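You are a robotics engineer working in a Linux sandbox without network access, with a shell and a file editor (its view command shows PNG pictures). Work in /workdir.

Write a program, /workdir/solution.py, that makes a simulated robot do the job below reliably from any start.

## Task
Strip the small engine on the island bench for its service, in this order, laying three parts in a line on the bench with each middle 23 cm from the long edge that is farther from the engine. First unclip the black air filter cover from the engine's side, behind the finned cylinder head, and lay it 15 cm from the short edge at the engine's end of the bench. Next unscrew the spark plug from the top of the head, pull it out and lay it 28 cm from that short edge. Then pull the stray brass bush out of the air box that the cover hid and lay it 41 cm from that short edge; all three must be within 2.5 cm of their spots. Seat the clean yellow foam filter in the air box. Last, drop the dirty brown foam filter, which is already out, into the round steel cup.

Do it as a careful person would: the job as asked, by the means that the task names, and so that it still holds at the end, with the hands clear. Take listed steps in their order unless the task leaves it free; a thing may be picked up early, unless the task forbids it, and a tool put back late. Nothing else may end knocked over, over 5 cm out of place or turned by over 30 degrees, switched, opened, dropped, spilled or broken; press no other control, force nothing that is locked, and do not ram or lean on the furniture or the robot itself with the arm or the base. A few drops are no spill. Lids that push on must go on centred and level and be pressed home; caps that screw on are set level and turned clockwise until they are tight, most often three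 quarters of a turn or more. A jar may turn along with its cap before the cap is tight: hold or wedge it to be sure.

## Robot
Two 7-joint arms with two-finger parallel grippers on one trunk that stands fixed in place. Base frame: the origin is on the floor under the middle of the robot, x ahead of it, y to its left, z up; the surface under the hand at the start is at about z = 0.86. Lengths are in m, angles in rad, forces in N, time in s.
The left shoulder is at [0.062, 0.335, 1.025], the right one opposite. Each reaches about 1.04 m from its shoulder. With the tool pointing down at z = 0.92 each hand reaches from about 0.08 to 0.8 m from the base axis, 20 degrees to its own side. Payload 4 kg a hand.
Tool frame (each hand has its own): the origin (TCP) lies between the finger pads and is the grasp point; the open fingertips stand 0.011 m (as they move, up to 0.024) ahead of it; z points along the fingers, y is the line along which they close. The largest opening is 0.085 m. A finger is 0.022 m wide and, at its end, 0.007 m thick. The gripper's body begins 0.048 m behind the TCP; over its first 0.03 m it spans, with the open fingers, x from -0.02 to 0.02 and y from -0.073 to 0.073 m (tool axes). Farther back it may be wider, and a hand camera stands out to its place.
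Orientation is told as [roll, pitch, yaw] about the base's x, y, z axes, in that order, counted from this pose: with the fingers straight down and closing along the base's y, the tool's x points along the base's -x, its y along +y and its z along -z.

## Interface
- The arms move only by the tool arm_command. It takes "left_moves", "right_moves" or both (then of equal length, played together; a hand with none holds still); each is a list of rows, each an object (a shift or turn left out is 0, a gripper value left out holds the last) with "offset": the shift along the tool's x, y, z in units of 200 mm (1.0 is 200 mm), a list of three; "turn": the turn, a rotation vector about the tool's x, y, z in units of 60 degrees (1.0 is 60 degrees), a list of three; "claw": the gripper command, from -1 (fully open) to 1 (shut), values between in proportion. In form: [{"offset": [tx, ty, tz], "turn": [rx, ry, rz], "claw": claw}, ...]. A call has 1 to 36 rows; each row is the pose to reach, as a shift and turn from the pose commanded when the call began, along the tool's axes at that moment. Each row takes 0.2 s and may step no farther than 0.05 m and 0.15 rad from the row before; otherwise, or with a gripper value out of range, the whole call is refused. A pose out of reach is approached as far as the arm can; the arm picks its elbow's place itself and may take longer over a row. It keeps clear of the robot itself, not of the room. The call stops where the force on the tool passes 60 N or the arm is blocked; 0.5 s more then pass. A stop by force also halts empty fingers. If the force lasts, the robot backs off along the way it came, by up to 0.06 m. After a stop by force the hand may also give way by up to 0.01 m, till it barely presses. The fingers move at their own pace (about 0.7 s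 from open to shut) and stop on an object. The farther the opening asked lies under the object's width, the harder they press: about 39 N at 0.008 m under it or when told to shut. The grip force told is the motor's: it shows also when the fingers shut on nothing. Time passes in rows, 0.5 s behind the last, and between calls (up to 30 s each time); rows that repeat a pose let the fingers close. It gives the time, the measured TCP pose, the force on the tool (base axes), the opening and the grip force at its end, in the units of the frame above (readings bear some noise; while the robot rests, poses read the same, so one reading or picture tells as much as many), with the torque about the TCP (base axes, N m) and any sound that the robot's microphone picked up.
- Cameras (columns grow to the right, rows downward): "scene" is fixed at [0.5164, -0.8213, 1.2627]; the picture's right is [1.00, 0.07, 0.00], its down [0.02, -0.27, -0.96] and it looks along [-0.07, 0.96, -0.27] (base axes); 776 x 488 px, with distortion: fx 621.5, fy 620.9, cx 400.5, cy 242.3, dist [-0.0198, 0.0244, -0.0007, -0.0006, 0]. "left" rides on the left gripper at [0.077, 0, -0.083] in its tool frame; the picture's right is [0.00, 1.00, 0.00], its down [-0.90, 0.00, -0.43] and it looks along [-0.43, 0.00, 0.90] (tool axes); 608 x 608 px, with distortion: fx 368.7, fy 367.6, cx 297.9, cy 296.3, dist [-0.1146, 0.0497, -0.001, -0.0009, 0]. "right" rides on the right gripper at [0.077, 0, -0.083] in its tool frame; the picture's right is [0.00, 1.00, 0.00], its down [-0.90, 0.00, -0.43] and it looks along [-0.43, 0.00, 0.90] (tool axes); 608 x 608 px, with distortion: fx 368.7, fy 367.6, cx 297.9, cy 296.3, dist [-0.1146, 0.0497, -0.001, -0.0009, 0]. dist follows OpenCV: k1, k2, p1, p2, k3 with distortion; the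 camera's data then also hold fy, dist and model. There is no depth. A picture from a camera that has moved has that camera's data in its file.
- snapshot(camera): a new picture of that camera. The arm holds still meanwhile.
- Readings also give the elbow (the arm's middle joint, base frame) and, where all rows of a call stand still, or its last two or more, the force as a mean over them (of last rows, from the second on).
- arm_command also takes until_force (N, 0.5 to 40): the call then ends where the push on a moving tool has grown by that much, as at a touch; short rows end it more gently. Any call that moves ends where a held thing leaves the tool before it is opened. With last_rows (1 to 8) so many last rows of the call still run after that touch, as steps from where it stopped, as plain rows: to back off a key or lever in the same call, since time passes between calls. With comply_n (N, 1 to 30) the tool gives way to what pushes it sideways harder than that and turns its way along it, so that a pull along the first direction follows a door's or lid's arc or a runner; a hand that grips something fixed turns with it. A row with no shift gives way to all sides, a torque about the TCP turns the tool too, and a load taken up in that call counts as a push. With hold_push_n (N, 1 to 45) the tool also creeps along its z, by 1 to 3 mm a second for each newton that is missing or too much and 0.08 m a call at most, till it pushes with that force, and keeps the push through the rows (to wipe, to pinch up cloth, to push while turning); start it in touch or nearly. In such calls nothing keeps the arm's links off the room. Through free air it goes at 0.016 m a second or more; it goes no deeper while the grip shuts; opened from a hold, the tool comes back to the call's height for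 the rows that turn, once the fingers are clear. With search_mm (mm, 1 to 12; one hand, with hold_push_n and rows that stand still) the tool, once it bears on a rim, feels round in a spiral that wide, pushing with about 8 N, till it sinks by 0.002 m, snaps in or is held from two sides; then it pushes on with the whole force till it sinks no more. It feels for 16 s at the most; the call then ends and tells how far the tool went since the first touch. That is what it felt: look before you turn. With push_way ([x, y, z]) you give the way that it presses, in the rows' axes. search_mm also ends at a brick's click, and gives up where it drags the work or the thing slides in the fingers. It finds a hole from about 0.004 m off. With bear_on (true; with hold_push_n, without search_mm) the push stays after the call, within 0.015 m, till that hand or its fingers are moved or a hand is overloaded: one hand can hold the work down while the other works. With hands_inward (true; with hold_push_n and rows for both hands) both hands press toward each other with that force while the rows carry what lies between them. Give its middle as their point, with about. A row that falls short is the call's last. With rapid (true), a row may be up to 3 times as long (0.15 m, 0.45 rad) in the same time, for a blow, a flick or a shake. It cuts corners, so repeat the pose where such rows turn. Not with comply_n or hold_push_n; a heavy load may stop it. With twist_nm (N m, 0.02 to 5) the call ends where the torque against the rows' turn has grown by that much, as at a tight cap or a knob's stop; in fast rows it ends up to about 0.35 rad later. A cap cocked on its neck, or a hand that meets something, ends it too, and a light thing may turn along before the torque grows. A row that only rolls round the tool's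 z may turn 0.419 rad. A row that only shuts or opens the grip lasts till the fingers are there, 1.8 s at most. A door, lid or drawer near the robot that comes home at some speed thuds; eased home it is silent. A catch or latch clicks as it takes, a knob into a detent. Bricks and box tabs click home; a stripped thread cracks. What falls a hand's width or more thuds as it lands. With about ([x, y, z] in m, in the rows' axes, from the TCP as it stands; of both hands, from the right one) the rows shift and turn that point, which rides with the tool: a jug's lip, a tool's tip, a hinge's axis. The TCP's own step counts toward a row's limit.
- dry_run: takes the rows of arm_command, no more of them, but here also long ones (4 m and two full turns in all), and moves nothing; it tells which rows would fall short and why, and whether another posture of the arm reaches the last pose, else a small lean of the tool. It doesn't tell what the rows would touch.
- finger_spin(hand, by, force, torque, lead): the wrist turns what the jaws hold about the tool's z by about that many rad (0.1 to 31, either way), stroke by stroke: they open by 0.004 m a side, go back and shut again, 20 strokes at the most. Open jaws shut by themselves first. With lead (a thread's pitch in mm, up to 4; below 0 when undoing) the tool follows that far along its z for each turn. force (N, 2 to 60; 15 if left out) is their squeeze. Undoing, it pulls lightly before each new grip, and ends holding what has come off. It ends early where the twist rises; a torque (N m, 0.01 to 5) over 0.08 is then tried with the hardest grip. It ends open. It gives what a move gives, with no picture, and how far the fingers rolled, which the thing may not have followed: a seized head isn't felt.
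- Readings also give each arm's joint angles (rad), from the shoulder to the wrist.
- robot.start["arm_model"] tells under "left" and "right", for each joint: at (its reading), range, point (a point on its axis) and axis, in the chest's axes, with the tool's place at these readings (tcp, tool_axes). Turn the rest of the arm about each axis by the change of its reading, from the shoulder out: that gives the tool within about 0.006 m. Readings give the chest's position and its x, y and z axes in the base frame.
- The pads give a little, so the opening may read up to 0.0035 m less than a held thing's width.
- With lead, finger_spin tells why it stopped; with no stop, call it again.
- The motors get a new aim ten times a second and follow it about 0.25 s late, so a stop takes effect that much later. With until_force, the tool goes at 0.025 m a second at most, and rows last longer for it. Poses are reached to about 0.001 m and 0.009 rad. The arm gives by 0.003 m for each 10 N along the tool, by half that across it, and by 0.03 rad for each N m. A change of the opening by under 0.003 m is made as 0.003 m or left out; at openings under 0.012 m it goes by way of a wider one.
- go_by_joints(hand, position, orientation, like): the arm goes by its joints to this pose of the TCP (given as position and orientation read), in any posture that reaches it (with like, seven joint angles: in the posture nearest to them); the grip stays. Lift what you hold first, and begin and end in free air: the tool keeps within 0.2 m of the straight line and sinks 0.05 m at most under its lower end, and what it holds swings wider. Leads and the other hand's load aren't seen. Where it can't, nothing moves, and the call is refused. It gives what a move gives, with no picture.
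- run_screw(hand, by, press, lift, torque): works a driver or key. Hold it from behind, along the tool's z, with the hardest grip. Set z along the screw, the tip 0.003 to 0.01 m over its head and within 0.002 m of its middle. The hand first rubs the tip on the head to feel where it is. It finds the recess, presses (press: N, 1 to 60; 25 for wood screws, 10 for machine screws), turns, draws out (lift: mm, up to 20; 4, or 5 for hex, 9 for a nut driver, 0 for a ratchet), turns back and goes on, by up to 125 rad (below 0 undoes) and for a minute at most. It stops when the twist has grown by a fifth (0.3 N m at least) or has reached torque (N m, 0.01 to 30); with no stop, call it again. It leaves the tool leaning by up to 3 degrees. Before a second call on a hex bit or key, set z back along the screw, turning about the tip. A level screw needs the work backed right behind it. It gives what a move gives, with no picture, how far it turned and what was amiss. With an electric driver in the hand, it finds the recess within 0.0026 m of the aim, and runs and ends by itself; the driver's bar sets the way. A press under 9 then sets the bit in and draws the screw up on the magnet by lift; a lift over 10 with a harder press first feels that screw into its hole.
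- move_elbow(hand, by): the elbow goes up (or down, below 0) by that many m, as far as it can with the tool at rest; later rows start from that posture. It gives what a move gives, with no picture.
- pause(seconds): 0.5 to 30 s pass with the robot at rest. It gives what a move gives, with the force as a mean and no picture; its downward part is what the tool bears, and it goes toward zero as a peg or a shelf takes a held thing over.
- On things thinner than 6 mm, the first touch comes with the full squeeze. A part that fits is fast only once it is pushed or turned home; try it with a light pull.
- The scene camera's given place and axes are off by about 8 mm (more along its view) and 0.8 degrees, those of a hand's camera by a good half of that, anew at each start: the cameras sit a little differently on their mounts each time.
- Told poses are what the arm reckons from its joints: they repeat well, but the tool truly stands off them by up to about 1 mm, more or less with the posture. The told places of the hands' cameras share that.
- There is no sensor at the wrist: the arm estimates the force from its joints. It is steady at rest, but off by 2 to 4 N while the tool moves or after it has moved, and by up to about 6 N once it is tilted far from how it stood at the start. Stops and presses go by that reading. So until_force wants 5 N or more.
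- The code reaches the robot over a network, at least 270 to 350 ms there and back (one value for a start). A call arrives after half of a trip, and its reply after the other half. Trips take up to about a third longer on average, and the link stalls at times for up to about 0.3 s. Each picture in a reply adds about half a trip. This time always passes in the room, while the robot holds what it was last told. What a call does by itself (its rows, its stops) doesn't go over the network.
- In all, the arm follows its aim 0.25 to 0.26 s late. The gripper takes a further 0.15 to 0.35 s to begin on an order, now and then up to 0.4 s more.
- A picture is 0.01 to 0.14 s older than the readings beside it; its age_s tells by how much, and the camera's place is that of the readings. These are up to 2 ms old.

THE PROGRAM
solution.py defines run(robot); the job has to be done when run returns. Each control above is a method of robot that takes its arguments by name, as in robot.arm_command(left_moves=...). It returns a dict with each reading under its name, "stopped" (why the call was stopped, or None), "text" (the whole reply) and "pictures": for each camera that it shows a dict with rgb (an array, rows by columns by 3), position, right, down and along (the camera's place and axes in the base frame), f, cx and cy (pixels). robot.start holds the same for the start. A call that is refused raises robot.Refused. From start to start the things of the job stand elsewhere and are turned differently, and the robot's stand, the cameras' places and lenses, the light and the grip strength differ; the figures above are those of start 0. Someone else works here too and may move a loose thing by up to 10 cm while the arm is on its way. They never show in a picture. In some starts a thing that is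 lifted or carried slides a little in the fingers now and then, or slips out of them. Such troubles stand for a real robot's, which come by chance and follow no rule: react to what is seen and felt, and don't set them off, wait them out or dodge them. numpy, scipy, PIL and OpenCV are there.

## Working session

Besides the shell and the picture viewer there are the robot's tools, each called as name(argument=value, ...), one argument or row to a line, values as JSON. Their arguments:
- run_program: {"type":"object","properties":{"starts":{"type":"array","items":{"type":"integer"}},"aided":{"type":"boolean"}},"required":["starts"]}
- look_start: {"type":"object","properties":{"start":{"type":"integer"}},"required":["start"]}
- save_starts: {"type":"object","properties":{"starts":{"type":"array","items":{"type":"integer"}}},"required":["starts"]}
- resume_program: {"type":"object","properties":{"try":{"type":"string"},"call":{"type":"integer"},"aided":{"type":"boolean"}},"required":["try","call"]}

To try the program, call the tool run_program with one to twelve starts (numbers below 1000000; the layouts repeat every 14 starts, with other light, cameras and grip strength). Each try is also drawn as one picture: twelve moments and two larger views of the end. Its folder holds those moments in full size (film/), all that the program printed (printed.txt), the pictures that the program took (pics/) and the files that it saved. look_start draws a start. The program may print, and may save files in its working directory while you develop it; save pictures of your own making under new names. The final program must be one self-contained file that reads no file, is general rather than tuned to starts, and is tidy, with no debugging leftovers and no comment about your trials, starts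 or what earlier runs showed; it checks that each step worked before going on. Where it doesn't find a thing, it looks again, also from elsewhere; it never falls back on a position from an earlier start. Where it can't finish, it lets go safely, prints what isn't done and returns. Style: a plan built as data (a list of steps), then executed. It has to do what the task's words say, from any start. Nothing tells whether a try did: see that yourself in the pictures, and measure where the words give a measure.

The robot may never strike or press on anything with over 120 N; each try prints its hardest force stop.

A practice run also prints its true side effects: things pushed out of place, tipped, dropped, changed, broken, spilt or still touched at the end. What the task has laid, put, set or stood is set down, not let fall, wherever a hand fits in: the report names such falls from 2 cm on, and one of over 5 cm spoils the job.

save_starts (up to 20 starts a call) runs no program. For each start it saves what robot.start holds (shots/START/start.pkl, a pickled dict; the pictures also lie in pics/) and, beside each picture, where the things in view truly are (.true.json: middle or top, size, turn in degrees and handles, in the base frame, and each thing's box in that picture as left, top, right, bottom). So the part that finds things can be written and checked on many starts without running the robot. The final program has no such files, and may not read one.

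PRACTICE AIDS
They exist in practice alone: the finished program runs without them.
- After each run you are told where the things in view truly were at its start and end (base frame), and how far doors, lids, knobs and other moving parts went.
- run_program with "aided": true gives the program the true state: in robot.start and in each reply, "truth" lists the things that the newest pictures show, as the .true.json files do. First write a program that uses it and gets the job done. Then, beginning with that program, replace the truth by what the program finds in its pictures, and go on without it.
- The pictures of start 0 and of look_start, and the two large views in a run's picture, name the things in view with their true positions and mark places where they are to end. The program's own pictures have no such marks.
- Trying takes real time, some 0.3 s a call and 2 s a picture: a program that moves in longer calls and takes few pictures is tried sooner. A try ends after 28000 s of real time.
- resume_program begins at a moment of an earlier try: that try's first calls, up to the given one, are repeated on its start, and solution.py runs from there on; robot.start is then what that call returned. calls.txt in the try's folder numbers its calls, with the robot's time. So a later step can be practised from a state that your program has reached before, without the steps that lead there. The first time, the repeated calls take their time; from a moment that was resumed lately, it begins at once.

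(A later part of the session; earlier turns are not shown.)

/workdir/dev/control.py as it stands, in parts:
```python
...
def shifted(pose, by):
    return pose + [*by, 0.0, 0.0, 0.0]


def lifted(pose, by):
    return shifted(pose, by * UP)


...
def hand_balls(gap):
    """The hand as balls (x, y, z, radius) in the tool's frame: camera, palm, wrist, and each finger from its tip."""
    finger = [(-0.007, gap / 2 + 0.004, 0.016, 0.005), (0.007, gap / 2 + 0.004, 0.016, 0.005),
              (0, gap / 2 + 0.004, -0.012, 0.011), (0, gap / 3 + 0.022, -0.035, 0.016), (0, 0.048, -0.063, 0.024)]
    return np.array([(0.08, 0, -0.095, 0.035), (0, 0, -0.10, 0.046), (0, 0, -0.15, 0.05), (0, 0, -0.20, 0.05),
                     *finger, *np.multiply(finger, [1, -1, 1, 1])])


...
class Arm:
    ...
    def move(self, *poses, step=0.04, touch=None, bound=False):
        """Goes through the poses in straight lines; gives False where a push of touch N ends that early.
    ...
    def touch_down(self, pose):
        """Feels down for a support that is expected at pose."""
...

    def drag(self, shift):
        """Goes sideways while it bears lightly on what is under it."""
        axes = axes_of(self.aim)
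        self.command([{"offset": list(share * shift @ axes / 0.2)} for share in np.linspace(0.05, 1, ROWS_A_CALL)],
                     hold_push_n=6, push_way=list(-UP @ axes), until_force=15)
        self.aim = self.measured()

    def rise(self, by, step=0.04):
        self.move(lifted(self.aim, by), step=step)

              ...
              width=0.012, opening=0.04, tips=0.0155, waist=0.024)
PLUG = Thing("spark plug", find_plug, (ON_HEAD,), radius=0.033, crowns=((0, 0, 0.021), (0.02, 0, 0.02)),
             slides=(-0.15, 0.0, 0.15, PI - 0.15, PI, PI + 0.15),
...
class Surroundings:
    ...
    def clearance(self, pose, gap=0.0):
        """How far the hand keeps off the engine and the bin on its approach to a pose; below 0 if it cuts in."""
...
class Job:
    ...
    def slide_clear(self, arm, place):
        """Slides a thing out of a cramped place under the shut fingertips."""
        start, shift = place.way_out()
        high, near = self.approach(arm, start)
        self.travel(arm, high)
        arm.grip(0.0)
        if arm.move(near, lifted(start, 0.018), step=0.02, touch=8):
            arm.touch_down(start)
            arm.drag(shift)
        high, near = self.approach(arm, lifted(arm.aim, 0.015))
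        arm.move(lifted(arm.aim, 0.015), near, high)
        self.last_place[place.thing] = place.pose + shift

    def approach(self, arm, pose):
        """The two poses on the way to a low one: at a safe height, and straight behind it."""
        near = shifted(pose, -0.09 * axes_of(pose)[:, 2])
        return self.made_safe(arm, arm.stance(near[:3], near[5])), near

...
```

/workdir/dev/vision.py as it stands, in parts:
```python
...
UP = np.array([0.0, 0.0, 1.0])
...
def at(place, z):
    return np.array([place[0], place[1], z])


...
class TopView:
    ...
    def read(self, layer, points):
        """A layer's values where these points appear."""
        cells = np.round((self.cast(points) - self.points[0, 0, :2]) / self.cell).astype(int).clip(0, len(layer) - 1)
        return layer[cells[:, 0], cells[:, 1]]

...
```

```bash
cd /workdir && cat dev/vision.py
```

```text
"""Strips a small engine for its service: cover, plug and bush off, clean filter in, dirty filter into the cup."""
import math
from contextlib import suppress
from dataclasses import dataclass
from functools import partial
from itertools import product
from typing import Callable

import cv2
import numpy as np
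from scipy.optimize import least_squares
from scipy.spatial.transform import Rotation

PI = math.pi
UP = np.array([0.0, 0.0, 1.0])

# Heights above the floor and sizes of the parts, in m. A flat pose is (x, y, yaw).
BENCH_Z = 0.86
CUP_FLOOR_Z = BENCH_Z + 0.003
BIN_RIM_Z = BENCH_Z + 0.04
CUP_RIM_Z = BENCH_Z + 0.05
BOX_FLOOR_Z = BENCH_Z + 0.129
BOX_RIM_Z = BENCH_Z + 0.165
HEAD_Z = BENCH_Z + 0.186
BOLT_OFFSET = 0.044
BOX_ON_ENGINE = (0.11, 0.035)

# A block is its low and its high corner. The work area is told in the bench's frame, the others in the engine's.
WORK_AREA = np.array([(0.0, 0.0, 0.0), (0.72, 0.78, 0.03)]) + BENCH_Z * UP
BASE_PLATE = np.array([(-0.122, -0.122, 0.0), (0.162, 0.122, 0.008)]) + BENCH_Z * UP
ENGINE_BLOCKS = np.array([[(-0.077, -0.075, 0.000), (0.112, 0.075, 0.100)],    # crankcase
                          [(-0.062, -0.062, 0.000), (0.062, 0.062, 0.188)],    # cylinder
                          [(0.0650, -0.008, 0.122), (0.154, 0.078, 0.170)],    # air box
                          [(0.0660, -0.077, 0.100), (0.110, -0.033, 0.147)],   # oil filler cap
                          [(-0.035, 0.0600, 0.105), (0.035, 0.125, 0.175)],    # silencer
                          [(-0.102, -0.062, 0.015), (-0.08, 0.062, 0.137)],    # flywheel
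                          [(-0.142, -0.010, 0.108), (-0.10, 0.010, 0.128)]]) + BENCH_Z * UP  # its handle


def turn_z(angle):
    c, s = math.cos(angle), math.sin(angle)
    return np.array([[c, -s, 0.0], [s, c, 0.0], [0.0, 0.0, 1.0]])


def placed(pose, points):
    """Points given in the frame of a flat pose, in the base frame."""
    return np.asarray(points, float) @ turn_z(pose[2]).T + [pose[0], pose[1], 0.0]


def local(pose, points):
    """Points given in the base frame, in the frame of a flat pose."""
    return (np.asarray(points, float) - [pose[0], pose[1], 0.0]) @ turn_z(pose[2])


def at(place, z):
    return np.array([place[0], place[1], z])


def apart(a, b):
    return math.hypot(a[0] - b[0], a[1] - b[1])


def nearest_turn(angle, wanted, period):
    """The angle, give or take whole periods, that lies nearest to the wanted one."""
    return angle + period * round((wanted - angle) / period)


# ---------------------------------------------------------------- pictures

class Camera:
    """A hand camera; its mount is the shift and turn by which it sits off its told place."""

    def __init__(self):
        self.mount = np.zeros(6)


class View:
    """A picture of a hand camera, with the hand and its load masked out."""

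    def __init__(self, picture, camera, loaded=False):
        self.picture, self.camera = picture, camera
        self.rgb = np.asarray(picture["rgb"], np.float32)
        self.told = np.array([picture[key] for key in ("right", "down", "along")], float)
        self.free = np.ones(self.rgb.shape[:2], np.uint8)
        hand = [(0, 235), (135, 235), (135, 310), (400, 310), (400, 700), (0, 700)] if loaded else \
               [(0, 500), (105, 500), (105, 345), (195, 345), (400, 520), (400, 700), (0, 700)]
        for side in (-1, 1):
            cv2.fillPoly(self.free, [np.int32([(picture["cx"] + side * u, v) for u, v in hand])], 0)

    def frame(self, mount=None):
        mount = self.camera.mount if mount is None else mount
        return self.picture["position"] + mount[:3] @ self.told, Rotation.from_rotvec(mount[3:]).as_matrix() @ self.told

    def project(self, points, mount=None):
        eye, axes = self.frame(mount)
        q = (np.asarray(points) - eye) @ axes.T
        depth = np.maximum(q[..., 2], 1e-3)
        x, y = np.clip(q[..., 0] / depth, -3, 3), np.clip(q[..., 1] / depth, -3, 3)
        k1, k2, p1, p2, k3 = self.picture["dist"]
        r = x * x + y * y
        gain = 1 + r * (k1 + r * (k2 + r * k3))
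        u = x * gain + 2 * p1 * x * y + p2 * (r + 2 * x * x)
        v = y * gain + 2 * p2 * x * y + p1 * (r + 2 * y * y)
        return np.stack([self.picture["cx"] + self.picture["f"] * u, self.picture["cy"] + self.picture["fy"] * v], -1)

    def sample(self, pixels):
        """The colours at a grid of pixels, and which of them show the room."""
        u, v = np.float32(pixels[..., 0]), np.float32(pixels[..., 1])
        colour = cv2.remap(self.rgb, u, v, cv2.INTER_LINEAR, borderMode=cv2.BORDER_REPLICATE)
        return colour, cv2.remap(self.free, u, v, cv2.INTER_NEAREST) > 0

    def middle(self, z):
        """Where the middle of the picture's free part meets the height z."""
        eye, axes = self.frame()
        ray = axes[2] - 0.15 * axes[1]
        return eye + ray * (z - eye[2]) / ray[2]


class TopView:
    """A view redrawn from straight above on the plane at height z."""

    def __init__(self, view, centre, half, z, cell):
        n = int(half / cell)
        self.view, self.z, self.cell = view, z, cell
        x, y = np.meshgrid(*(c + np.arange(-n, n + 1) * cell for c in centre[:2]), indexing="ij")
        self.points = np.stack([x, y, np.full(x.shape, z)], -1)
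        self.colour, self.seen = view.sample(view.project(self.points))
        self.open, self.base_plate = self.seen.copy(), np.zeros_like(self.seen)
        self.wood = self.light = self.yellowness = self.redness = None

    def compare_with(self, wood):
        """Tells the colours against that of the bench's wood, which takes out exposure and colour cast."""
        self.wood = wood
        red, self.light, blue = np.moveaxis(cv2.GaussianBlur(self.colour, (0, 0), 0.6) / wood, 2, 0)
        self.yellowness = (self.light - blue) / (self.light + 0.25)
        self.redness = (red - self.light) / (red + 0.25)
        return self

    def read(self, layer, points):
        """A layer's values where these points appear."""
        cells = np.round((self.cast(points) - self.points[0, 0, :2]) / self.cell).astype(int).clip(0, len(layer) - 1)
        return layer[cells[:, 0], cells[:, 1]]

    def cast(self, points):
        """Where points off the plane appear on it."""
        eye = self.view.frame()[0]
        return (eye + (points - eye) * (eye[2] - self.z) / np.maximum(eye[2] - points[:, 2:], 0.02))[:, :2]

    def behind(self, frame, block):
        """The cells that a block in the frame of a flat pose hides."""
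        corners = placed(frame, list(product(*block.T)))
        cells = np.int32((self.cast(corners) - self.points[0, 0, :2]) / self.cell)[:, ::-1]
        return cv2.fillConvexPoly(np.zeros(self.seen.shape, np.uint8), cv2.convexHull(cells.copy()), 1) > 0

    def blobs(self, mask, least_width=0.0):
        """The outlines of a mask's wholly seen patches, less what is narrower than least_width."""
        size = int(least_width / self.cell) | 1
        mask = cv2.morphologyEx(np.uint8(mask & self.open), cv2.MORPH_OPEN,
                                cv2.getStructuringElement(cv2.MORPH_ELLIPSE, (size, size)))
        inner = cv2.erode(np.uint8(self.seen), np.ones((3, 3)))
        contours = [c[:, 0, ::-1].T for c in cv2.findContours(mask, cv2.RETR_EXTERNAL, cv2.CHAIN_APPROX_NONE)[0]]
        return [self.points[i, j, :2] for i, j in contours if len(i) >= 12 and inner[i, j].all()]


# ---------------------------------------------------------------- outlines
# An outline is rows of (x, y, z, outward normal, polarity); polarity is 1 if lighter inside, -1 if darker, else 0.

def polyline(corners, z, polarity, step):
    rows = []
    for a, b in zip(np.array(corners[:-1], float), np.array(corners[1:], float)):
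        n = max(2, round(apart(a, b) / step))
        way = (b - a) / apart(a, b)
        rows += [(*(a + (b - a) * (i + 0.5) / n), z, way[1], -way[0], 0, polarity) for i in range(n)]
    return np.array(rows)


def rectangle(x, y, z, polarity, step=0.004):
    return polyline([(-x, -y), (x, -y), (x, y), (-x, y), (-x, -y)], z, polarity, step)


def circle(radius, z, polarity, n, x=0.0, y=0.0):
    return np.array([(x + radius * math.cos(a), y + radius * math.sin(a), z, math.cos(a), math.sin(a), 0, polarity)
                     for a in np.arange(n) * 2 * PI / n])


def raised(outline, z):
    return outline + [0, 0, z, 0, 0, 0, 0]


BENCH_CORNER = polyline([(0, 0.4), (0, 0), (0.45, 0)], BENCH_Z, 1, 0.008)
HEAD_TOP = rectangle(0.06, 0.06, HEAD_Z, 0)
HEAD_BOLTS = np.vstack([circle(0.00355, HEAD_Z + 0.01, -1, 16, x * BOLT_OFFSET, y * BOLT_OFFSET)
                        for x in (-1, 1) for y in (-1, 1)])
CUP_RIM = circle(0.047, CUP_RIM_Z, 0, 64)
COVER_RIB = rectangle(0.023, 0.006, 0.03, 0, 0.002)
LYING_PLUG = np.vstack([
    polyline([(0.020, 0.0095), (0.008, 0.0095), (0.008, -0.0095), (0.020, -0.0095), (0.020, -0.006), (0.033, -0.006),
              (0.033, 0.006), (0.020, 0.006), (0.020, 0.0095)], 0.011, -1, 0.002),
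    polyline([(-0.004, 0.006), (-0.028, 0.006)], 0.011, 0, 0.003),
    polyline([(-0.028, -0.006), (-0.004, -0.006)], 0.011, 0, 0.003)])


def search(view, outline, centre, span, yaws, cell):
    """The flat pose within span of centre at which an outline best meets the view's edges, and its score (up to 1)."""
    pad = int(np.hypot(outline[:, 0], outline[:, 1]).max() / cell) + 2
    top = TopView(view, centre, span + pad * cell, outline[0, 2], cell)
    gx, gy = np.gradient(cv2.GaussianBlur(np.log(top.colour.mean(2) + 25), (0, 0), 1.0))
    weight = cv2.erode(np.uint8(top.seen), np.ones((5, 5))) / (np.hypot(gx, gy) + 0.04)
    gx, gy = gx * weight, gy * weight
    n = len(gx) - 2 * pad
    best_pose, best_score = None, -np.inf
    for yaw in yaws:
        score = np.zeros((n, n), np.float32)
        cells = np.round(outline[:, :3] @ turn_z(yaw).T / cell).astype(int) + pad
        for (i, j, _), (nx, ny, _), polarity in zip(cells, outline[:, 3:6] @ turn_z(yaw).T, outline[:, 6]):
            a, b = gx[i:i + n, j:j + n], gy[i:i + n, j:j + n]
            across = a * nx + b * ny
            score += -polarity * across if polarity else np.abs(across) - np.abs(a * ny - b * nx)
        i, j = np.unravel_index(score.argmax(), score.shape)
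        if score[i, j] / len(outline) > best_score:
            best_pose, best_score = np.array([*top.points[i + pad, j + pad, :2], yaw]), score[i, j] / len(outline)
    return best_pose, best_score


def trace(view, outline, pose, reach):
    """The outline's points that have an edge within reach pixels, with that edge's pixel and normal."""
    points = placed(pose, outline[:, :3])
    outward = outline[:, 3:6] @ turn_z(pose[2]).T
    pixels = view.project(points)
    along = view.project(points + 1e-4 * np.cross(UP, outward)) - pixels
    normals = np.column_stack([along[:, 1], -along[:, 0]]) / (np.linalg.norm(along, axis=1)[:, None] + 1e-12)
    normals *= np.sign(((view.project(points + 1e-4 * outward) - pixels) * normals).sum(1))[:, None]
    steps = np.arange(-reach - 2, reach + 2.1, 0.5)
    colour, seen = view.sample(pixels[:, None] + steps[:, None] * normals[:, None])
    slope = np.gradient(cv2.GaussianBlur(colour, (7, 1), 1.2), axis=1)
    polarity = outline[:, 6:]
    edge = np.where(polarity == 0, np.linalg.norm(slope, axis=2) / math.sqrt(3), -polarity * slope.mean(2))
    peak = (edge[:, 1:-1] >= edge[:, :-2]) & (edge[:, 1:-1] > edge[:, 2:])
    k = (peak * edge[:, 1:-1] / (1 + 2 * (steps[1:-1] / reach) ** 2)).argmax(1) + 1
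    rows = np.arange(len(k))
    before, top, after = (edge[rows, k + d] for d in (-1, 0, 1))
    shift = steps[k] + 0.25 * (before - after) / np.minimum(before - 2 * top + after, -1e-6)
    found = seen.all(1) & peak[rows, k - 1] & (top > 1.5)
    return outline[found, :3], (pixels + shift[:, None] * normals)[found], normals[found]


# ---------------------------------------------------------------- the bench, the engine and the cameras

@dataclass(frozen=True)
class Ledge:
    """A level place on the engine on which a thing can lie."""
    middle: tuple
    half_width: float
    z: float


ON_HEAD = Ledge((0.0, 0.0), 0.06, HEAD_Z)
ON_BOX = Ledge(BOX_ON_ENGINE, 0.04, BOX_RIM_Z - 0.008)  # what lies on the rim sags into the box
IN_BOX = Ledge(BOX_ON_ENGINE, 0.03, BOX_FLOOR_Z)


class Site:
    """The bench's frame has its origin at the corner the task measures from; the engine's is on the plug's axis."""

    def __init__(self):
        self.bench = self.engine = None

    @property
    def box(self):
        return np.array([*placed(self.engine, [*BOX_ON_ENGINE, 0.0])[:2], self.engine[2]])

    def measure(self, head_views, corner_views):
        """Fits both frames and the cameras' mounts to (view, rough pose) pairs; gives the misfit in pixels."""
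        sightings = [(view, pose, 0) for view, pose in head_views] + [(view, pose, 1) for view, pose in corner_views]
        cameras = list({id(view.camera): view.camera for view, _, _ in sightings}.values())
        owner = [[camera is view.camera for camera in cameras].index(True) for view, _, _ in sightings]
        leeway = np.tile([0.0025] * 3 + [0.0045] * 3, len(cameras))

        def misses(x, edges):
            frames, mounts = x[:6].reshape(2, 3), x[6:].reshape(-1, 6)
            return np.concatenate([((view.project(placed(frames[kind], points), mounts[i]) - pixels) * normals).sum(1)
                                   for (view, _, kind), i, (points, pixels, normals) in zip(sightings, owner, edges)])

        def cost(x, edges, reach):
            """Stray edges count for little, and all edges for less than their number, as they share their errors."""
            miss = misses(x, edges) / (reach / 4)
            return np.concatenate([x[6:] / leeway, 0.2 * reach * np.sign(miss) * np.sqrt(np.log1p(miss ** 2))])

        x = np.concatenate([head_views[0][1], corner_views[0][1]] + [camera.mount for camera in cameras])
        edges = [trace(view, (HEAD_TOP, BENCH_CORNER)[kind], pose, 8) for view, pose, kind in sightings]
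        outlines = np.vstack([HEAD_TOP, HEAD_BOLTS]), BENCH_CORNER
        for reach, next_reach in ((12, 4), (4, 3), (3, 3), (3, 3)):
            x = least_squares(cost, x, args=(edges, reach), x_scale=0.001).x
            self.engine, self.bench = x[:3], x[3:6]
            for camera, mount in zip(cameras, x[6:].reshape(-1, 6)):
                camera.mount = mount
            edges = [trace(view, outlines[kind], x[3 * kind:3 * kind + 3], next_reach) for view, _, kind in sightings]
        return np.median(np.abs(misses(x, edges)))

    def on_bench(self, view):
        """The top view of the bench, open where the engine does not hide it."""
        top = TopView(view, view.middle(BENCH_Z), min(0.45, view.frame()[0][2] - BENCH_Z + 0.05), BENCH_Z, 0.0015)
        top.open &= top.behind(self.bench, WORK_AREA)
        top.open &= ~np.any([top.behind(self.engine, block) for block in ENGINE_BLOCKS], axis=0)
        top.base_plate = top.behind(self.engine, BASE_PLATE)
        wood = top.open & ~top.base_plate
        return top.compare_with(wood_colour(top.colour[wood if wood.any() else top.seen]))

    def find(self, finder, view, ledges=()):
        """A thing's flat pose (or None) on one of the ledges or on the bench, and the top view of that level."""
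        bench = self.on_bench(view)
        for ledge in ledges:
            middle = placed(self.engine, [*ledge.middle, 0.0])
            top = TopView(view, middle, ledge.half_width + 0.04, ledge.z, 0.0008).compare_with(bench.wood)
            pose = finder(top)
            if pose is not None and np.abs(pose - middle)[:2].max() < ledge.half_width:
                return pose, top
        return finder(bench), bench


def wood_colour(colours):
    """Its brightness is that of the lit wood, its hue that of the wood that is not overexposed."""
    light = np.percentile(colours[:, 1], 75) + 1
    wood = colours[colours[:, 1] + 1 > 0.65 * light] + 1
    wood = wood[wood[:, 0] <= max(248, np.percentile(wood[:, 0], 10))]
    return light * np.median(wood / wood[:, 1:2], axis=0)


# ---------------------------------------------------------------- the loose things
# Each finder takes a top view and gives the thing's flat pose, or None.

def block(x, y, height, rounding):
    """The corners of an upright block with rounded sides."""
    return np.array([(math.copysign(x - rounding, math.cos(a)) + rounding * math.cos(a),
                      math.copysign(y - rounding, math.sin(a)) + rounding * math.sin(a), z)
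                     for a in (np.arange(16) + 0.5) * PI / 8 for z in (0.0, height)])


FOAM_BODY = block(0.031, 0.030, 0.024, 0.004)
COVER_BODY = block(0.0395, 0.0395, 0.013, 0.005)
BUSH_BODY = block(0.013, 0.013, 0.012, 0.013)
AROUND = circle(1, 0, 0, 24)[:, :2]


def fit_body(top, blobs, body, tolerance):
    """The flat pose at which a convex body's silhouette best matches one of the blobs."""
    def extent(pose):
        return (top.cast(placed(pose, body) + top.z * UP) @ AROUND.T).max(0)

    best_pose, best_error = None, tolerance
    for blob in blobs:
        (x, y), sides, angle = cv2.minAreaRect(np.float32(blob))
        if not 1.2 * body[:, 0].max() < max(sides) < 3.6 * body[:, 0].max():
            continue
        reach = (blob @ AROUND.T).max(0) + top.cell / 2
        fit = least_squares(lambda pose: extent(pose) - reach, [x, y, math.radians(angle)],
                            loss="soft_l1", f_scale=0.001, x_scale=[0.001, 0.001, 0.03], max_nfev=30)
        error = np.abs(fit.fun).mean()
        if error < best_error:
            best_pose, best_error = fit.x, error
    return best_pose


def brown(top):
    return (top.light < 0.4 + 2.5 * top.yellowness) & (top.yellowness > 0.01) & (top.yellowness < 0.15)


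def yellow(top):
    return (top.light > 0.35) & (top.yellowness > np.where(top.light > 0.85, 0.07, 0.15))


def clutter(top):
    """Where something other than bare bench shows; overexposed wood looks bluish too, but is lighter."""
    bluish = (top.yellowness < -0.07) & (top.light < 0.9)
    return top.base_plate | top.seen & ((top.light < 0.4) | (top.yellowness > 0.1) | bluish)


def room_to_bin(top):
    """How far each cell lies from the blue nut bin."""
    blue = top.open & (top.yellowness < -0.2) & (top.light < 0.8)
    return top.cell * cv2.distanceTransform(np.uint8(~blue), cv2.DIST_L2, 5).clip(0, 1000)


def find_clean_foam(top):
    return fit_body(top, top.blobs(yellow(top), 0.008), FOAM_BODY, 0.004)


def find_dirty_foam(top):
    return fit_body(top, top.blobs(brown(top) & ~top.base_plate, 0.012), FOAM_BODY, 0.004)


def foam_offset(view, foot, heading):
    """How far a gripped foam sits ahead of foot: its front edge is where the picture turns most sharply bluer."""
    offsets = np.arange(-0.023, 0.037, 0.001)
    strip = [[(0.033 + x, y, foot[2]) for x in offsets] for y in (-0.01, 0.0, 0.01)]
    colour, _ = view.sample(view.project(placed((foot[0], foot[1], heading), strip)))
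    return offsets[np.gradient(np.log(colour[..., 2].mean(0) + 10)).argmax()]


def find_bush(top):
    brass = cv2.morphologyEx(np.uint8(top.yellowness > 0.13), cv2.MORPH_CLOSE, np.ones((3, 3))) > 0
    return fit_body(top, top.blobs(brass), BUSH_BODY, 0.003)


def find_cover(top):
    """Its yaw is along the rib."""
    black = (top.light < 0.7) & (top.yellowness < -0.015) & ~top.base_plate
    pose = fit_body(top, top.blobs(black, 0.012), COVER_BODY, 0.003)
    if pose is None:
        return None
    rib, score = search(top.view, raised(COVER_RIB, top.z), pose, 0.004, [pose[2], pose[2] + PI / 2], 0.001)
    return np.array([*pose[:2], rib[2]]) if score > 0.16 else None


def find_plug(top):
    """Its yaw points from the terminal to the thread."""
    best_pose, best_score = None, 0.46
    for blob in top.blobs((top.light < 0.55) & (top.redness > 0.07), 0.004):
        centre, sides, _ = cv2.minAreaRect(np.float32(blob))
        if not (0.015 < max(sides) < 0.045 and min(sides) > 0.009):
            continue
        pose, score = search(top.view, raised(LYING_PLUG, top.z), centre, 0.034, np.arange(0, 2 * PI, 0.1), 0.001)
        porcelain = placed(pose, [(x, 0, top.z + 0.012) for x in (-0.008, -0.014, -0.02)])
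        soot = placed(pose, [(0.014, y, top.z + 0.012) for y in (-0.006, 0.006)])
        if score > best_score and top.read(top.open, porcelain).all() and \
                top.read(top.light, soot).max() < 0.55 < np.median(top.read(top.light, porcelain)):
            best_pose, best_score = pose, score
    return best_pose


def find_cup(top):
    pose, _ = search(top.view, CUP_RIM, top.view.middle(CUP_RIM_Z), 0.4 * len(top.seen) * top.cell, [0.0], 0.002)
    pose, score = search(top.view, CUP_RIM, pose, 0.004, [0.0], 0.001)
    share_seen = top.read(top.seen, placed(pose, CUP_RIM[:, :3])).mean()
    stands_free = top.read(top.open & ~top.base_plate, at(pose, BENCH_Z)[None])[0]
    return pose if stands_free and share_seen > 0.6 and score > 0.40 * share_seen else None


def shows_cup(view, cup):
    """Whether the cup's rim shows round the load, where it is expected."""
    return search(View(view.picture, view.camera), CUP_RIM, cup, 0.004, [0.0], 0.001)[1] > 0.12
```

```bash
cd /workdir && cat dev/build.sh dev/hook.py dev/drops.py /tmp/s.py /tmp/s1.py /tmp/d1.py dev/h.py dev/s.sh dev/m.py; ls; ls runs 2>/dev/null | tail -30
```

```text
#!/bin/bash
cd /workdir
if [ "$1" = final ]; then cat dev/vision.py dev/control.py > solution.py; else cat dev/vision.py dev/control.py dev/hook.py $2 > solution.py; fi
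python3 -m py_compile solution.py && rm -rf __pycache__


# ---- dev hook
import pickle as _pk, builtins as _b, time as _t
def _log(*a):
    with open('log.txt','a') as f: _b.print(*a,file=f)
def print(*a):
    _log('PRINT',*a); _b.print(*a)
class _R:
    def __init__(s,r): s.r=r; s.start=r.start; s.Refused=r.Refused; s.n=0; s.job=None
    def __getattr__(s,name):
        def f(**k):
            import inspect
            who='/'.join(x.function for x in inspect.stack(0)[1:12][::-1] if x.function not in("run","_run","_run_code","tried","attempt","carry_out",'command','<listcomp>','<genexpr>','<module>'))
            o=getattr(s.r,name)(**k); s.n+=1
            if name=='snapshot':
                c=k['camera']; j=_J[0]; arm=getattr(j,c)
                p=dict(o['pictures'][c],cam=c,mount=arm.camera.mount,loaded=arm.load is not None,bench=j.site.bench,engine=j.site.engine,tcp=arm.aim,who=who)
                _pk.dump((p,o.get('truth')),open(f'{s.n:03d}_{c[0]}.pkl','wb'))
                _log(s.n,who,'SNAP',[(x['name'][:9],x.get('centre'),x.get('tilt')) for x in o.get('truth',[]) if any(w in x['name'] for w in('foam','cover','spark','bush','cup'))])
            else:
                h=k.get('hand') or ('left' if 'left_moves' in k else 'right')
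                if len(k.get(h+'_moves',[]))>1 and getattr(_J[0],h).load is not None or o['stopped'] and 'left the tool' in o['stopped']: _log(s.n,'truth',[(x['name'][:9],x.get('centre'),x.get('tilt')) for x in o.get('truth',[]) if any(w in x['name'] for w in('foam','cover','spark','bush','cup'))])
                _log(s.n,who,h[0],'t',o['time_s'],o[h+'_position'],o[h+'_orientation'],'F',o[h+'_force'],'gap',o[h+'_finger_gap'],o[h+'_grip_force'],'q',o[h+'_joint angles'],'E',o[h+'_elbow'],o['stopped'] or '',[l[:200] for l in o['text'].split('\n') if not l.startswith(('left_','right_','chest','time','left joints','right joints','stopped'))] or '')
            return o
        return f
_J=[]; _init=Job.__init__
def _i(self,robot): _init(self,robot); _J.append(self)
Job.__init__=_i
_run=run
def run(robot):
    _run(_R(robot)); j=_J[0]; _log('SITE',j.site.bench,j.site.engine,j.left.camera.mount,j.right.camera.mount)


# ---- dev: simulated drops
import random as _rd, sys as _sys
_travel=Job.travel; _D={}; _rng=_rd.Random()
def _drop_travel(self,arm,goal):
    thing=arm.load
    if not _rng.seeded: _rng.seed(str(arm.robot.start['right_position'])+str(arm.robot.start['pictures']['left']['rgb'][:3,:30].tolist())+_SALT); _rng.seeded=True
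    if thing is not None and thing not in _D and (_sys._getframe(1).f_code.co_name!='look_at' or _rng.random()<0.6):
        _D[thing]=1; key={'air':'filter cover','spark':'spark','brass':'bush','clean':'new foam','dirty':'dirty'}[thing.name.split()[0]]
        pr,lo,hi=_P[key]
        if _rng.random()<pr:
            self.park(self.other(arm))
            path = [self.made_safe(arm,q) for q in np.linspace(arm.aim, goal, math.ceil(apart(arm.aim, goal) / 0.03) + 2)]
            P=[arm.aim]
            for p in list(path)+[goal]:
                n=max(np.linalg.norm((p-P[-1])[:3])/0.04,(np.linalg.norm((p-P[-1])[3:5])+abs((p-P[-1])[5]))/0.14)
                P+=list(np.linspace(P[-1],p,math.ceil(n-1e-3)+1)[1:])
            k=int(_rng.uniform(lo,hi)*len(P)); part=(P+[P[-1]]*3)[1:k+4]; ax=axes_of(arm.aim); g=arm.told('finger_gap')
            rows=[{"offset": list((p[:3]-arm.aim[:3])@ax/0.2),"turn": list(Rotation.from_matrix(ax.T@axes_of(p)).as_rotvec()/(PI/3))} for p in part]
            rows[k]['claw']=1-2*min(OPEN,max(g+0.012,thing.width+0.014))/OPEN
            arm.command(rows[-36:]); arm.aim=arm.measured()
            arm.grip(thing.squeeze); o2=arm.robot.r.snapshot(camera='scene'); o=arm.robot.r.snapshot(camera=arm.side); arm.robot.n+=2
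            tt=[(np.round(np.subtract(x['centre'],at(self.site.engine,0)),3).tolist(),x.get('tilt')) for x in o2.get('truth',[])+o.get('truth',[]) if key in x['name']][:1]
            print('DROP',key,f'{k}/{len(P)}','to',tt)
            arm.check_load()
    _travel(self,arm,goal)
_rng.seeded=False
Job.travel=_drop_travel
def _run(robot):
    job, plan = Job(robot), make_plan()
    for step in plan:
        if not carry_out(job,step): print('FAILED',step.what); tried('w',withdraw,job)
    withdraw(job)
def _run(robot):
    job, plan = Job(robot), make_plan()
    carry_out(job,plan[0]); a=job.left; e=job.site.engine
    for k,th,xy in _DO:
        job.last_place[th]=np.array([e[0]+xy[0],e[1]+xy[1],0])
        print(carry_out(job,plan[k]))
    withdraw(job)
_sc=Job.slide_clear
def _sc2(self,arm,place):
    thing,pose=place.thing,place.pose; _LAST.clear()
    try: _sc(self,arm,place)
    finally: print('slide from',np.round(local(self.site.engine,at(pose,0))[:2],3),'by',np.round((self.last_place[thing]-pose)[:2],3),_LAST[-1:])
Job.slide_clear=_sc2
_LAST=[]; _dr=Arm.drag
def _dr2(self,shift):
    a=self.aim; _dr(self,shift); _LAST.append((np.round(a[2:],2).tolist(),np.round(self.aim-a,3)[:3].tolist(),(self.reading['stopped'] or '')[:50]))
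Arm.drag=_dr2
def _run(robot):
    job, plan = Job(robot), make_plan()
    carry_out(job,plan[0]); a=job.left; e=job.site.engine
    for k,th,xy in _DO:
        job.last_place[th]=np.array([e[0]+xy[0],e[1]+xy[1],0])
        print(carry_out(job,plan[k]))
    withdraw(job)
_sc=Job.slide_clear
def _sc2(self,arm,place):
    thing,pose=place.thing,place.pose; _LAST.clear()
    try: _sc(self,arm,place)
    finally: print('slide from',np.round(local(self.site.engine,at(pose,0))[:2],3),'by',np.round((self.last_place[thing]-pose)[:2],3),_LAST[-1:])
Job.slide_clear=_sc2
_LAST=[]; _dr=Arm.drag
def _dr2(self,shift):
    a=self.aim; _dr(self,shift); _LAST.append((np.round(a[2:],2).tolist(),np.round(self.aim-a,3)[:3].tolist(),(self.reading['stopped'] or '')[:50]))
Arm.drag=_dr2
_DO=[(2,PLUG,(0,-0.06))]


# ---- dev: simulated drops
import random as _rd, sys as _sys
_travel=Job.travel; _D={}; _rng=_rd.Random()
def _drop_travel(self,arm,goal):
    thing=arm.load
    if not _rng.seeded: _rng.seed(str(arm.robot.start['right_position'])+str(arm.robot.start['pictures']['left']['rgb'][:3,:30].tolist())+_SALT); _rng.seeded=True
    if thing is not None and thing not in _D and (_sys._getframe(1).f_code.co_name!='look_at' or _rng.random()<0.6):
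        _D[thing]=1; key={'air':'filter cover','spark':'spark','brass':'bush','clean':'new foam','dirty':'dirty'}[thing.name.split()[0]]
        pr,lo,hi=_P[key]
        if _rng.random()<pr:
            self.park(self.other(arm))
            path = [self.made_safe(arm,q) for q in np.linspace(arm.aim, goal, math.ceil(apart(arm.aim, goal) / 0.03) + 2)]
            P=[arm.aim]
            for p in list(path)+[goal]:
                n=max(np.linalg.norm((p-P[-1])[:3])/0.04,(np.linalg.norm((p-P[-1])[3:5])+abs((p-P[-1])[5]))/0.14)
                P+=list(np.linspace(P[-1],p,math.ceil(n-1e-3)+1)[1:])
            k=int(_rng.uniform(lo,hi)*len(P)); part=(P+[P[-1]]*3)[1:k+4]; ax=axes_of(arm.aim); g=arm.told('finger_gap')
            rows=[{"offset": list((p[:3]-arm.aim[:3])@ax/0.2),"turn": list(Rotation.from_matrix(ax.T@axes_of(p)).as_rotvec()/(PI/3))} for p in part]
            rows[k]['claw']=1-2*min(OPEN,max(g+0.012,thing.width+0.014))/OPEN
            arm.command(rows[-36:]); arm.aim=arm.measured()
            arm.grip(thing.squeeze); o2=arm.robot.r.snapshot(camera='scene'); o=arm.robot.r.snapshot(camera=arm.side); arm.robot.n+=2
            tt=[(np.round(np.subtract(x['centre'],at(self.site.engine,0)),3).tolist(),x.get('tilt')) for x in o2.get('truth',[])+o.get('truth',[]) if key in x['name']][:1]
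            print('DROP',key,f'{k}/{len(P)}','to',tt)
            arm.check_load()
    _travel(self,arm,goal)
_rng.seeded=False
Job.travel=_drop_travel
def _run(robot):
    job, plan = Job(robot), make_plan()
    for step in plan:
        if not carry_out(job,step): print('FAILED',step.what); tried('w',withdraw,job)
    withdraw(job)
_SALT='a'
_P={'filter cover':(1,0,0.35),'spark':(1,0.0,0.33),'bush':(1,0.0,0.35),'new foam':(0,0,0),'dirty':(0,0,0)}
def _run(robot):
    job, plan = Job(robot), make_plan()
    for step in plan[:4]:
        if not carry_out(job,step): print('FAILED',step.what[:18]); tried('w',withdraw,job)
    withdraw(job)
def tried(what, action, *arguments):
    try: return action(*arguments)
    except (Setback, ValueError, cv2.error) as s:
        if 'slipped' in str(s): _log('PRINT',s)
        else: print(str(s)[-45:])
        return False
import sys,glob,pickle,types,time,numpy as np
exec(open('/workdir/dev/vision.py').read()+open('/workdir/dev/control.py').read())
st=pickle.load(open('/workdir/shots/0/start.pkl','rb')); R=types.SimpleNamespace(start=st); job=Job(R)
p,t=pickle.load(open(sys.argv[1],'rb')); th=globals()[sys.argv[2]]
c=Camera(); c.mount=p['mount']; job.site.bench,job.site.engine=p['bench'],p['engine']; top=job.site.on_bench(View(p,c)); q=th.finder(top)
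S=Surroundings(job,job.left,th,q,top); print(local(p['engine'],at(q,0)),q[2],'room',top.read(S.room,at(q,BENCH_Z)[None]))
for w in th.slides: print(round(w,2),[round(S.hindrance(q[2]+w,l),1) for l in (0.04,0.08,0.12,0.16)])
for h in np.arange(-2.4,2.5,0.6): print(round(h+S.ahead,2),[[round(1000*S.clearance(fingertips_on(placed(q,cr)+BENCH_Z*UP,ln,S.ahead+h))) for cr in th.crowns] for ln in [(0,0),(0.25,0),(0,-0.25),(0.18,-0.18)]])
#!/bin/bash
# s.sh run from to name  -- short log with the truth of one thing
python3 - "$@" <<'P'
import sys,re
run,a,b,name=sys.argv[1],int(sys.argv[2]),int(sys.argv[3]),sys.argv[4]; last=0
for l in open(f'/workdir/runs/{run}/log.txt'):
    w=l.split()
    if w[0].isdigit(): last=int(w[0])
    if not a<=last<=b: continue
    if w[0]=='PRINT': print('  PRINT',l.split(':')[-1].strip()[:80]); continue
    if 'SNAP' in l or w[1]=='truth':
        m=re.search(r"\('[^']*"+name+r"[^']*', (\[[^]]*\]), ([^)]*)\)",l); print('  ',w[0],'SNAP' if 'SNAP' in l else 'truth',m.groups() if m else '-'); continue
    m=re.match(r'(\d+) (\S+) ([lr]) t ([\d.]+) (\[.*?\]) (\[.*?\]) F (\[.*?\]) gap (\S+) (\S+) q (\[.*?\]) E \[.*?\](.*)',l)
    if m:
        f=lambda s,n:' '.join(f'{x:.{n}f}' for x in eval(s))
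        print(m[1],'/'.join(m[2].split('/')[-3:]),m[3],f(m[5],3),'|',f(m[6],2),'| F',f(m[7],0),'| g',m[8],m[9],('| q '+f(m[10],1)) if len(sys.argv)>5 else '',re.sub(r'stopped in row (\d+) \(\w+ hand\)',r'STOP\1',m[11]).strip()[:60])
P
# m.py run from to [size] : montage of saved hand views
import sys,glob,pickle,numpy as np,cv2
S=int(sys.argv[4]) if len(sys.argv)>4 else 300
fs=[f for f in sorted(glob.glob(f'/workdir/runs/{sys.argv[1]}/*.pkl')) if int(sys.argv[2])<=int(f[-9:-6])<=int(sys.argv[3])][:10]
ims=[cv2.putText(cv2.resize(np.ascontiguousarray(pickle.load(open(f,'rb'))[0]['rgb'][:500,54:554,::-1]),(S,S),interpolation=cv2.INTER_AREA),f[-9:-6],(5,20),0,0.7,(0,0,255),2) for f in fs]
n=min(5,len(ims)); ims+=[ims[0]*0]*(-len(ims)%n)
cv2.imwrite('/workdir/z.png',np.vstack([np.hstack(ims[i:i+n]) for i in range(0,len(ims),n)]))
dev
m_left.png
m_right.png
m_scene.png
old
pics
runs
shots
solution.py
start0
summ.py
z.png
z1.png
z2.png
025_start215
025_start216
025_start217
025_start218
025_start219
025_start220
026_start221
026_start222
026_start223
026_start224
026_start225
026_start226
026_start227
027_start221
028_start100
028_start101
028_start102
028_start103
028_start104
028_start105
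028_start106
028_start107
028_start108
028_start109
029_start102
030_start221
031_start221
032_start221
033_start221
034_start0
```

```bash
cd /workdir && sed -n 240,343p dev/control.py; cat dev/slide.py | head -60; cat dev/cr.py; cat dev/hb.py
```

```text
WAY_ROUND_ENGINE = [(0.215, 0.035, 0), (0.215, -0.16, 0)]  # over open bench, from the air box on
SEARCH_GRID = [(u, v, 0) for u in (0.13, 0.32, 0.51) for v in (0.12, 0.28, 0.44, 0.62)] + [(0.06, 0.56, 0), (0.24, 0.76, 0)]
UNMOVED = 0.015
CRAMPED = 1.5


def outside(points, area):
    """How far points lie outside a rectangle or a block; below 0 within it."""
    points = points[..., :len(area[0])]
    beyond = np.maximum(area[0] - points, points - area[1])
    return np.linalg.norm(beyond.clip(0), axis=-1) + beyond.max(-1).clip(None, 0)


def grasp_pose(arm, thing, foot, heading, lean=0.0):
    pose = arm.stance(foot + 0.07 * UP, heading, lean)
    height = thing.tips + max(fingertip_drop(pose, gap) for gap in (thing.opening, thing.squeeze or thing.width))
    along = axes_of(pose)[:, 2]
    return np.array([*foot + thing.waist * UP + along * (height - thing.waist) / along[2], *pose[3:]])


def delivery_pose(arm, foot):
    """The pose that stands the load at foot. The hand leans outward; if steeply, half sideways to spare the wrist."""
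    hold = arm.hold
    if lean_of(hold) > 0.05:
        way = arm.bearing(foot) + (arm.mirror if lean_of(hold) > 0.4 else 0.0)
        hold = swung(hold, way - math.atan2(hold[3], -hold[4]))
    pose = max(hold, arm.stance(foot + 0.07 * UP, hold[5]), key=lean_of)
    return np.array([*foot + Rotation.from_rotvec([*pose[3:5] - hold[3:5], 0.0]).apply(hold[:3]), *pose[3:]])


def take(arm, thing, foot, heading, lean=0.0, handle=(0.0, 0.0, 0.0)):
    """Grips the thing that stands at foot, from somewhere over it."""
    pose = grasp_pose(arm, thing, foot + handle, heading, lean)
    arm.grip(thing.opening)
    arm.lower(lifted(pose, 0.04), pose)
    arm.seize(thing, shifted(pose, -foot))


class Surroundings:
    """What a top view shows round a loose thing, and the room that this leaves an arm's hand."""

    def __init__(self, job, arm, thing, pose, top):
        self.job, self.arm, self.thing, self.pose, self.top = job, arm, thing, pose, top
        self.clutter, self.room = clutter(top), room_to_bin(top)
        self.ahead = arm.bearing(pose)

    def clearance(self, pose, gap=0.0):
        """How far the hand keeps off the engine and the bin on its approach to a pose; below 0 if it cuts in."""
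        high, near = self.job.approach(self.arm, pose)
        steps, hand = (*np.linspace(high, near, 5), *np.linspace(near, pose, 4)[1:]), hand_balls(gap)
        balls = np.vstack([step[:3] + hand[:, :3] @ axes_of(step).T for step in steps])
        room = [outside(local(self.job.site.engine, balls), block) for block in ENGINE_BLOCKS]
        beside_bin = self.top.read(self.room, balls * (1 - UP) + BENCH_Z * UP)
        room.append(np.hypot(beside_bin, (balls[:, 2] - BIN_RIM_Z).clip(0)))
        return np.min(room - np.tile(hand[:, 3], len(steps)))

    def crowding(self, foot, heading):
        """How much is in the way of a grip: other things, the engine or, on its head, the bolts."""
        thing = self.thing
        sweep = np.linspace(thing.width / 2 + 0.006, thing.opening / 2 + 0.014, 4)
        fingers = placed(at(foot, heading), list(product((-0.012, 0, 0.012), (*sweep, *-sweep), [foot[2]])))
        if foot[2] > BENCH_Z:
            from_bolts = np.linalg.norm(np.abs(local(self.job.site.engine, fingers)[:, :2]) - BOLT_OFFSET, axis=1)
            return 100 * (0.016 - from_bolts).clip(0).sum()
        covered = 0.0 if thing is COVER else self.top.read(self.clutter, fingers).mean()  # its plate keeps them free
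        return 6 * covered - 1000 * min(0.0, self.clearance(grasp_pose(self.arm, thing, foot, heading), thing.opening))

    def clearest_grip(self, wanted=None, shift=0.0):
        """The crowding, heading and handle of the best grip near the wanted heading, were the thing shifted."""
        wanted, foot = self.ahead if wanted is None else wanted, at(self.pose, self.top.z) + shift
        turns = np.arange(0, 2 * PI - 0.01, self.thing.symmetry)
        headings = [nearest_turn(self.pose[2] + turn, self.ahead, 2 * PI) for turn in turns]
        handles = [turn_z(self.pose[2]) @ [along, 0.0, 0.0] for along in self.thing.handles]
        return min(((self.crowding(foot + handle, heading), heading, handle)
                    for heading, handle in product(headings, handles) if abs(heading - self.ahead) < 2.6),
                   key=lambda grip: grip[0] + 0.4 * abs(grip[1] - wanted))

    def hindrance(self, way, length):
        """How ill it would serve to slide the thing that way: infinite into the bin or to the bench's edge."""
        ahead = self.thing.radius + np.linspace(0.008, length + 0.008, 10)
        track = placed(at(self.pose, way), list(product(ahead, [0.0], [BENCH_Z])))
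        edge = outside(local(self.job.site.bench, track), WORK_AREA[:, :2]).max()
        if edge > -0.02 or self.top.read(self.room, track).min() < 0.002:
            return math.inf
        barred = self.top.read(~self.top.open | self.clutter & ~self.top.base_plate, track).mean()
        return math.log1p(self.clearest_grip(shift=turn_z(way) @ [length, 0.0, 0.0])[0]) + 3 * barred + 3 * length

    def way_out(self):
        """The hand's pose on the thing's top, and the shift that slides it to a roomy place."""
        slides = product(np.add(self.pose[2], self.thing.slides), (0.04, 0.08, 0.12, 0.16))
        slides = sorted((self.hindrance(way, length), way, length) for way, length in slides)
        shifts = [turn_z(way) @ [length, 0.0, 0.0] for hindrance, way, length in slides[:6] if hindrance < math.inf]
        leans = [(0.0, 0.0), *0.25 * AROUND[::3], *0.45 * AROUND[::3], *0.65 * AROUND[::3]]
        starts = [fingertips_on(placed(self.pose, crown) + BENCH_Z * UP, lean, self.ahead + spin)
                  for lean, spin, crown in product(leans, np.arange(-2.4, 2.5, 0.3), self.thing.crowns)]
        starts = [start for start in starts if self.arm.reaches(start) and self.clearance(start) > 0]
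        starts.sort(key=lambda start: lean_of(start) + 0.05 * abs(start[5] - self.ahead)
                    - 60 * min(0.005, self.clearance(start)))
        for shift, start in product(shifts, starts):
            if all(self.clearance(shifted(start, share * shift)) > 0 for share in (0.25, 0.5, 0.75, 1.0)):
                return start, shift
        raise Setback(f"the {self.thing.name} lies out of the fingers' reach")


import sys,glob,re,ast,numpy as np
from scipy.spatial.transform import Rotation as Ro
for r in sorted(sum([glob.glob(p) for p in sys.argv[1:]],[])):
    L=open(r+'/log.txt').read().split('\n'); tr=None; H={}; pos={}; out=[]
    for l in L:
        w=l.split(' ')
        if l.startswith('PRINT') and 'job is done' not in l: out.append('P:'+l[6:22]+'..'+l[-26:])
        if len(w)>2 and (w[1]=='truth' or w[2]=='SNAP'):
            t=ast.literal_eval(l[l.index('['):]); tr=t if w[1]=='truth' else None
            for n,c,_ in t:
                if n in('new foam ','dirty foa','steel par') and c[2]<0.89:
                    if n in pos and np.hypot(*np.subtract(c,pos[n])[:2])>0.006 and n not in H: out.append(f'MOVED {n} {pos[n]}->{c} call {w[0]}')
                    pos[n]=c
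        elif tr and ' t ' in l:
            a=re.findall(r'\[[^\]]*\]',l); p,o=[np.array(ast.literal_eval(x)) for x in a[:2]]
            A=Ro.from_euler('xyz',o).as_matrix()@np.diag([-1,1,-1.])
            n,c,tilt=min(tr,key=lambda x:np.linalg.norm(x[1]-p)) if tr else (0,0,0)
            if 'left the tool' in l: out.append(f'SLIP call {w[0]} {w[1][-40:]} tcp {p.round(3).tolist()} nearest {n} {c} {tilt}')
            elif np.linalg.norm(c-p)<0.06: H.setdefault(n,[]).append(((c-p)@A*1000,w[0]))
            tr=None
    for n,l in H.items():
        a=np.array([x[0] for x in l]); d=a-a[0]
        if np.abs(d).max()>2.5 and not(n.startswith('sooty') and np.abs(d[:-1]).max()<2.5): out.append(f'{n}:'+' '.join(f'{x[1]}{np.round(x[0]).astype(int).tolist()}'.replace(' ','') for x in l))
    print(r[5:],*out,sep='\n    ')
# crowding on saved views
import sys,glob,pickle,types,time,numpy as np
exec(open('/workdir/dev/vision.py').read()+open('/workdir/dev/control.py').read())
st=pickle.load(open('/workdir/shots/0/start.pkl','rb')); R=types.SimpleNamespace(start=st); job=Job(R)
out=[]; SEEN=set()
for f in sorted(sum([glob.glob(g) for g in sys.argv[1:]],[])):
    p,t=pickle.load(open(f,'rb')); w=p['who']
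    if 'fetch/locate' not in w or p['loaded']: continue
    ths=[DIRTY_FOAM] if 'discard' in w else [CLEAN_FOAM] if 'seat' in w else [COVER,PLUG,BUSH]
    c=Camera(); c.mount=p['mount']; job.site.bench,job.site.engine=p['bench'],p['engine']; top=job.site.on_bench(View(p,c)); arm=getattr(job,p['cam'])
    for th in ths:
        q=th.finder(top)
        if q is None: continue
        t0=time.time(); S=Surroundings(job,arm,th,q,top); g=S.clearest_grip(0 if th is CLEAN_FOAM else None); dt=time.time()-t0
        wo=''
        k=(f.split('/')[1],th.name,tuple(np.round(q[:2]/2,2)))
        if g[0]>CRAMPED and k not in SEEN:
            SEEN.add(k); t0=time.time()
            try: st,sh=S.way_out(); wo=f'lean {np.round(st[3:],2)} by {np.round(sh[:2],2)} {time.time()-t0:.1f}s'
            except Setback as e: wo=str(e)+f' {time.time()-t0:.1f}s'
        out.append((th.name,round(g[0],2),f[5:],tuple(np.round(local(p['engine'],at(q,0))[:2],2).tolist()),round(g[1],2),wo))
for n in sorted({o[0] for o in out}):
    r=[o for o in out if o[0]==n]; print(n,len(r),np.percentile([o[1] for o in r],[50,90,100]))
    seen=set()
    for o in r:
        k=(o[2].split('/')[0],o[3])
        if o[5] or 0.6<o[1]<=CRAMPED and k not in seen: seen.add(k); print('   ',*o[1:])
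import sys,glob,pickle,numpy as np
exec(open('/workdir/dev/vision.py').read()+open('/workdir/dev/control.py').read())
ims=[]
for p,pose,g in pickle.load(open(glob.glob('/workdir/runs/034*/hand.pk')[0],'rb')):
    v=View(p,Camera()); K=2; im=cv2.resize(np.ascontiguousarray(p['rgb'][...,::-1]),None,fx=K,fy=K,interpolation=cv2.INTER_CUBIC); im=np.uint8(255*(im/255)**0.6)
    for b in hand_balls(g):
        c=pose[:3]+axes_of(pose)@b[:3]; u=v.project(c)*K; r=b[3]*p['f']/((c-p['position'])@v.told[2])*K
        cv2.circle(im,tuple(int(x) for x in u),int(r),(0,255,0),1)
    u=np.int32(v.project(pose[:3])*K); im=cv2.copyMakeBorder(im,400,400,400,400,0)
    ims.append(im[u[1]+400-560:u[1]+400+120,u[0]+400-280:u[0]+400+280])
cv2.imwrite('/workdir/z.png',np.hstack(ims))
```

```bash
cd /workdir && python3 - <<'P'
import re
s=open('dev/control.py').read()
s=s.replace('''    finger = [(-0.007, gap / 2 + 0.004, 0.016, 0.005), (0.007, gap / 2 + 0.004, 0.016, 0.005),
              (0, gap / 2 + 0.004, -0.012, 0.011), (0, gap / 3 + 0.022, -0.035, 0.016), (0, 0.048, -0.063, 0.024)]
    return np.array([(0.08, 0, -0.095, 0.035), (0, 0, -0.10, 0.046), (0, 0, -0.15, 0.05), (0, 0, -0.20, 0.05),
''','''    finger = [(-0.006, gap / 2 + 0.006, 0.012, 0.007), (0.006, gap / 2 + 0.006, 0.012, 0.007),
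              (0, gap / 2 + 0.005, -0.010, 0.012), (0, gap / 3 + 0.021, -0.035, 0.017), (0, 0.046, -0.068, 0.023)]
    return np.array([(0.08, 0, -0.095, 0.032), (0, 0, -0.10, 0.042), (0, 0, -0.15, 0.048), (0, 0, -0.20, 0.05),
''')
a=s.index('    def drag(self, shift):'); b=s.index('    def rise(self')
s=s[:a]+'''    def drag(self, start, shift):
        """Sets the shut fingertips on something that is expected at start, and slides it along under them."""
        self.touch_down(start)
        self.move(shifted(self.aim, shift - 0.001 * UP), step=0.004, touch=15, bound=True)
        self.rise(0.015)

'''+s[b:]
s=s.replace('''            arm.touch_down(start)
            arm.drag(shift)
        high, near = self.approach(arm, lifted(arm.aim, 0.015))
        arm.move(lifted(arm.aim, 0.015), near, high)
''','''            arm.drag(start, shift)
        arm.move(*self.approach(arm, arm.aim)[::-1])
''')
s=s.replace('''    arm.touch_down(start)
    arm.move(shifted(arm.aim, at(1.5 * (box - pose), -0.001)), step=0.003, bound=True)
    arm.rise(0.07)
''','''    arm.drag(start, at(1.5 * (box - pose), 0.0))
    arm.rise(0.055)
''')
s=s.replace('crowns=((0, 0, 0.021), (0.02, 0, 0.02)),','crowns=((0, 0, 0.021),),')
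s=s.replace('(0.04, 0.08, 0.12, 0.16))','(0.04, 0.08, 0.12))')
s=s.replace('- 60 * min(0.005, self.clearance(start)))','- 30 * min(0.005, self.clearance(start)))')
open('dev/control.py','w').write(s)
P
ls runs/033_start221/*.pkl | head -20; grep -n "PRINT" runs/033_start221/log.txt | cut -c1-200
```

```text
runs/033_start221/002_r.pkl
runs/033_start221/005_r.pkl
runs/033_start221/007_r.pkl
runs/033_start221/010_l.pkl
runs/033_start221/012_l.pkl
runs/033_start221/014_l.pkl
runs/033_start221/017_l.pkl
runs/033_start221/019_l.pkl
runs/033_start221/021_l.pkl
runs/033_start221/023_l.pkl
runs/033_start221/033_l.pkl
runs/033_start221/035_l.pkl
runs/033_start221/048_l.pkl
31:PRINT slide from [-0.143 -0.079] by [-0.018 -0.159] [([0.9, -0.18, -0.17, -0.33], [-0.018, -0.159, -0.014], '')]
53:PRINT True
```

```bash
cd /workdir && python3 dev/h.py runs/033_start221/021_l.pkl PLUG; python3 dev/h.py runs/033_start221/023_l.pkl PLUG | head -1; python3 dev/m.py 033_start221 19 35 400
```

```text
[-0.14256889 -0.07916627  0.        ] 4.6000000000000005 room [0.01079535]Traceback (most recent call last):
  File "/workdir/dev/h.py", line 6, in <module>
    S=Surroundings(job,job.left,th,q,top); print(local(p['engine'],at(q,0)),q[2],'room',top.read(S.room,at(q,BENCH_Z)[None]))
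  File "<string>", line 724, in __init__
  File "<string>", line 516, in bearing
TypeError: 'NoneType' object is not subscriptable
```

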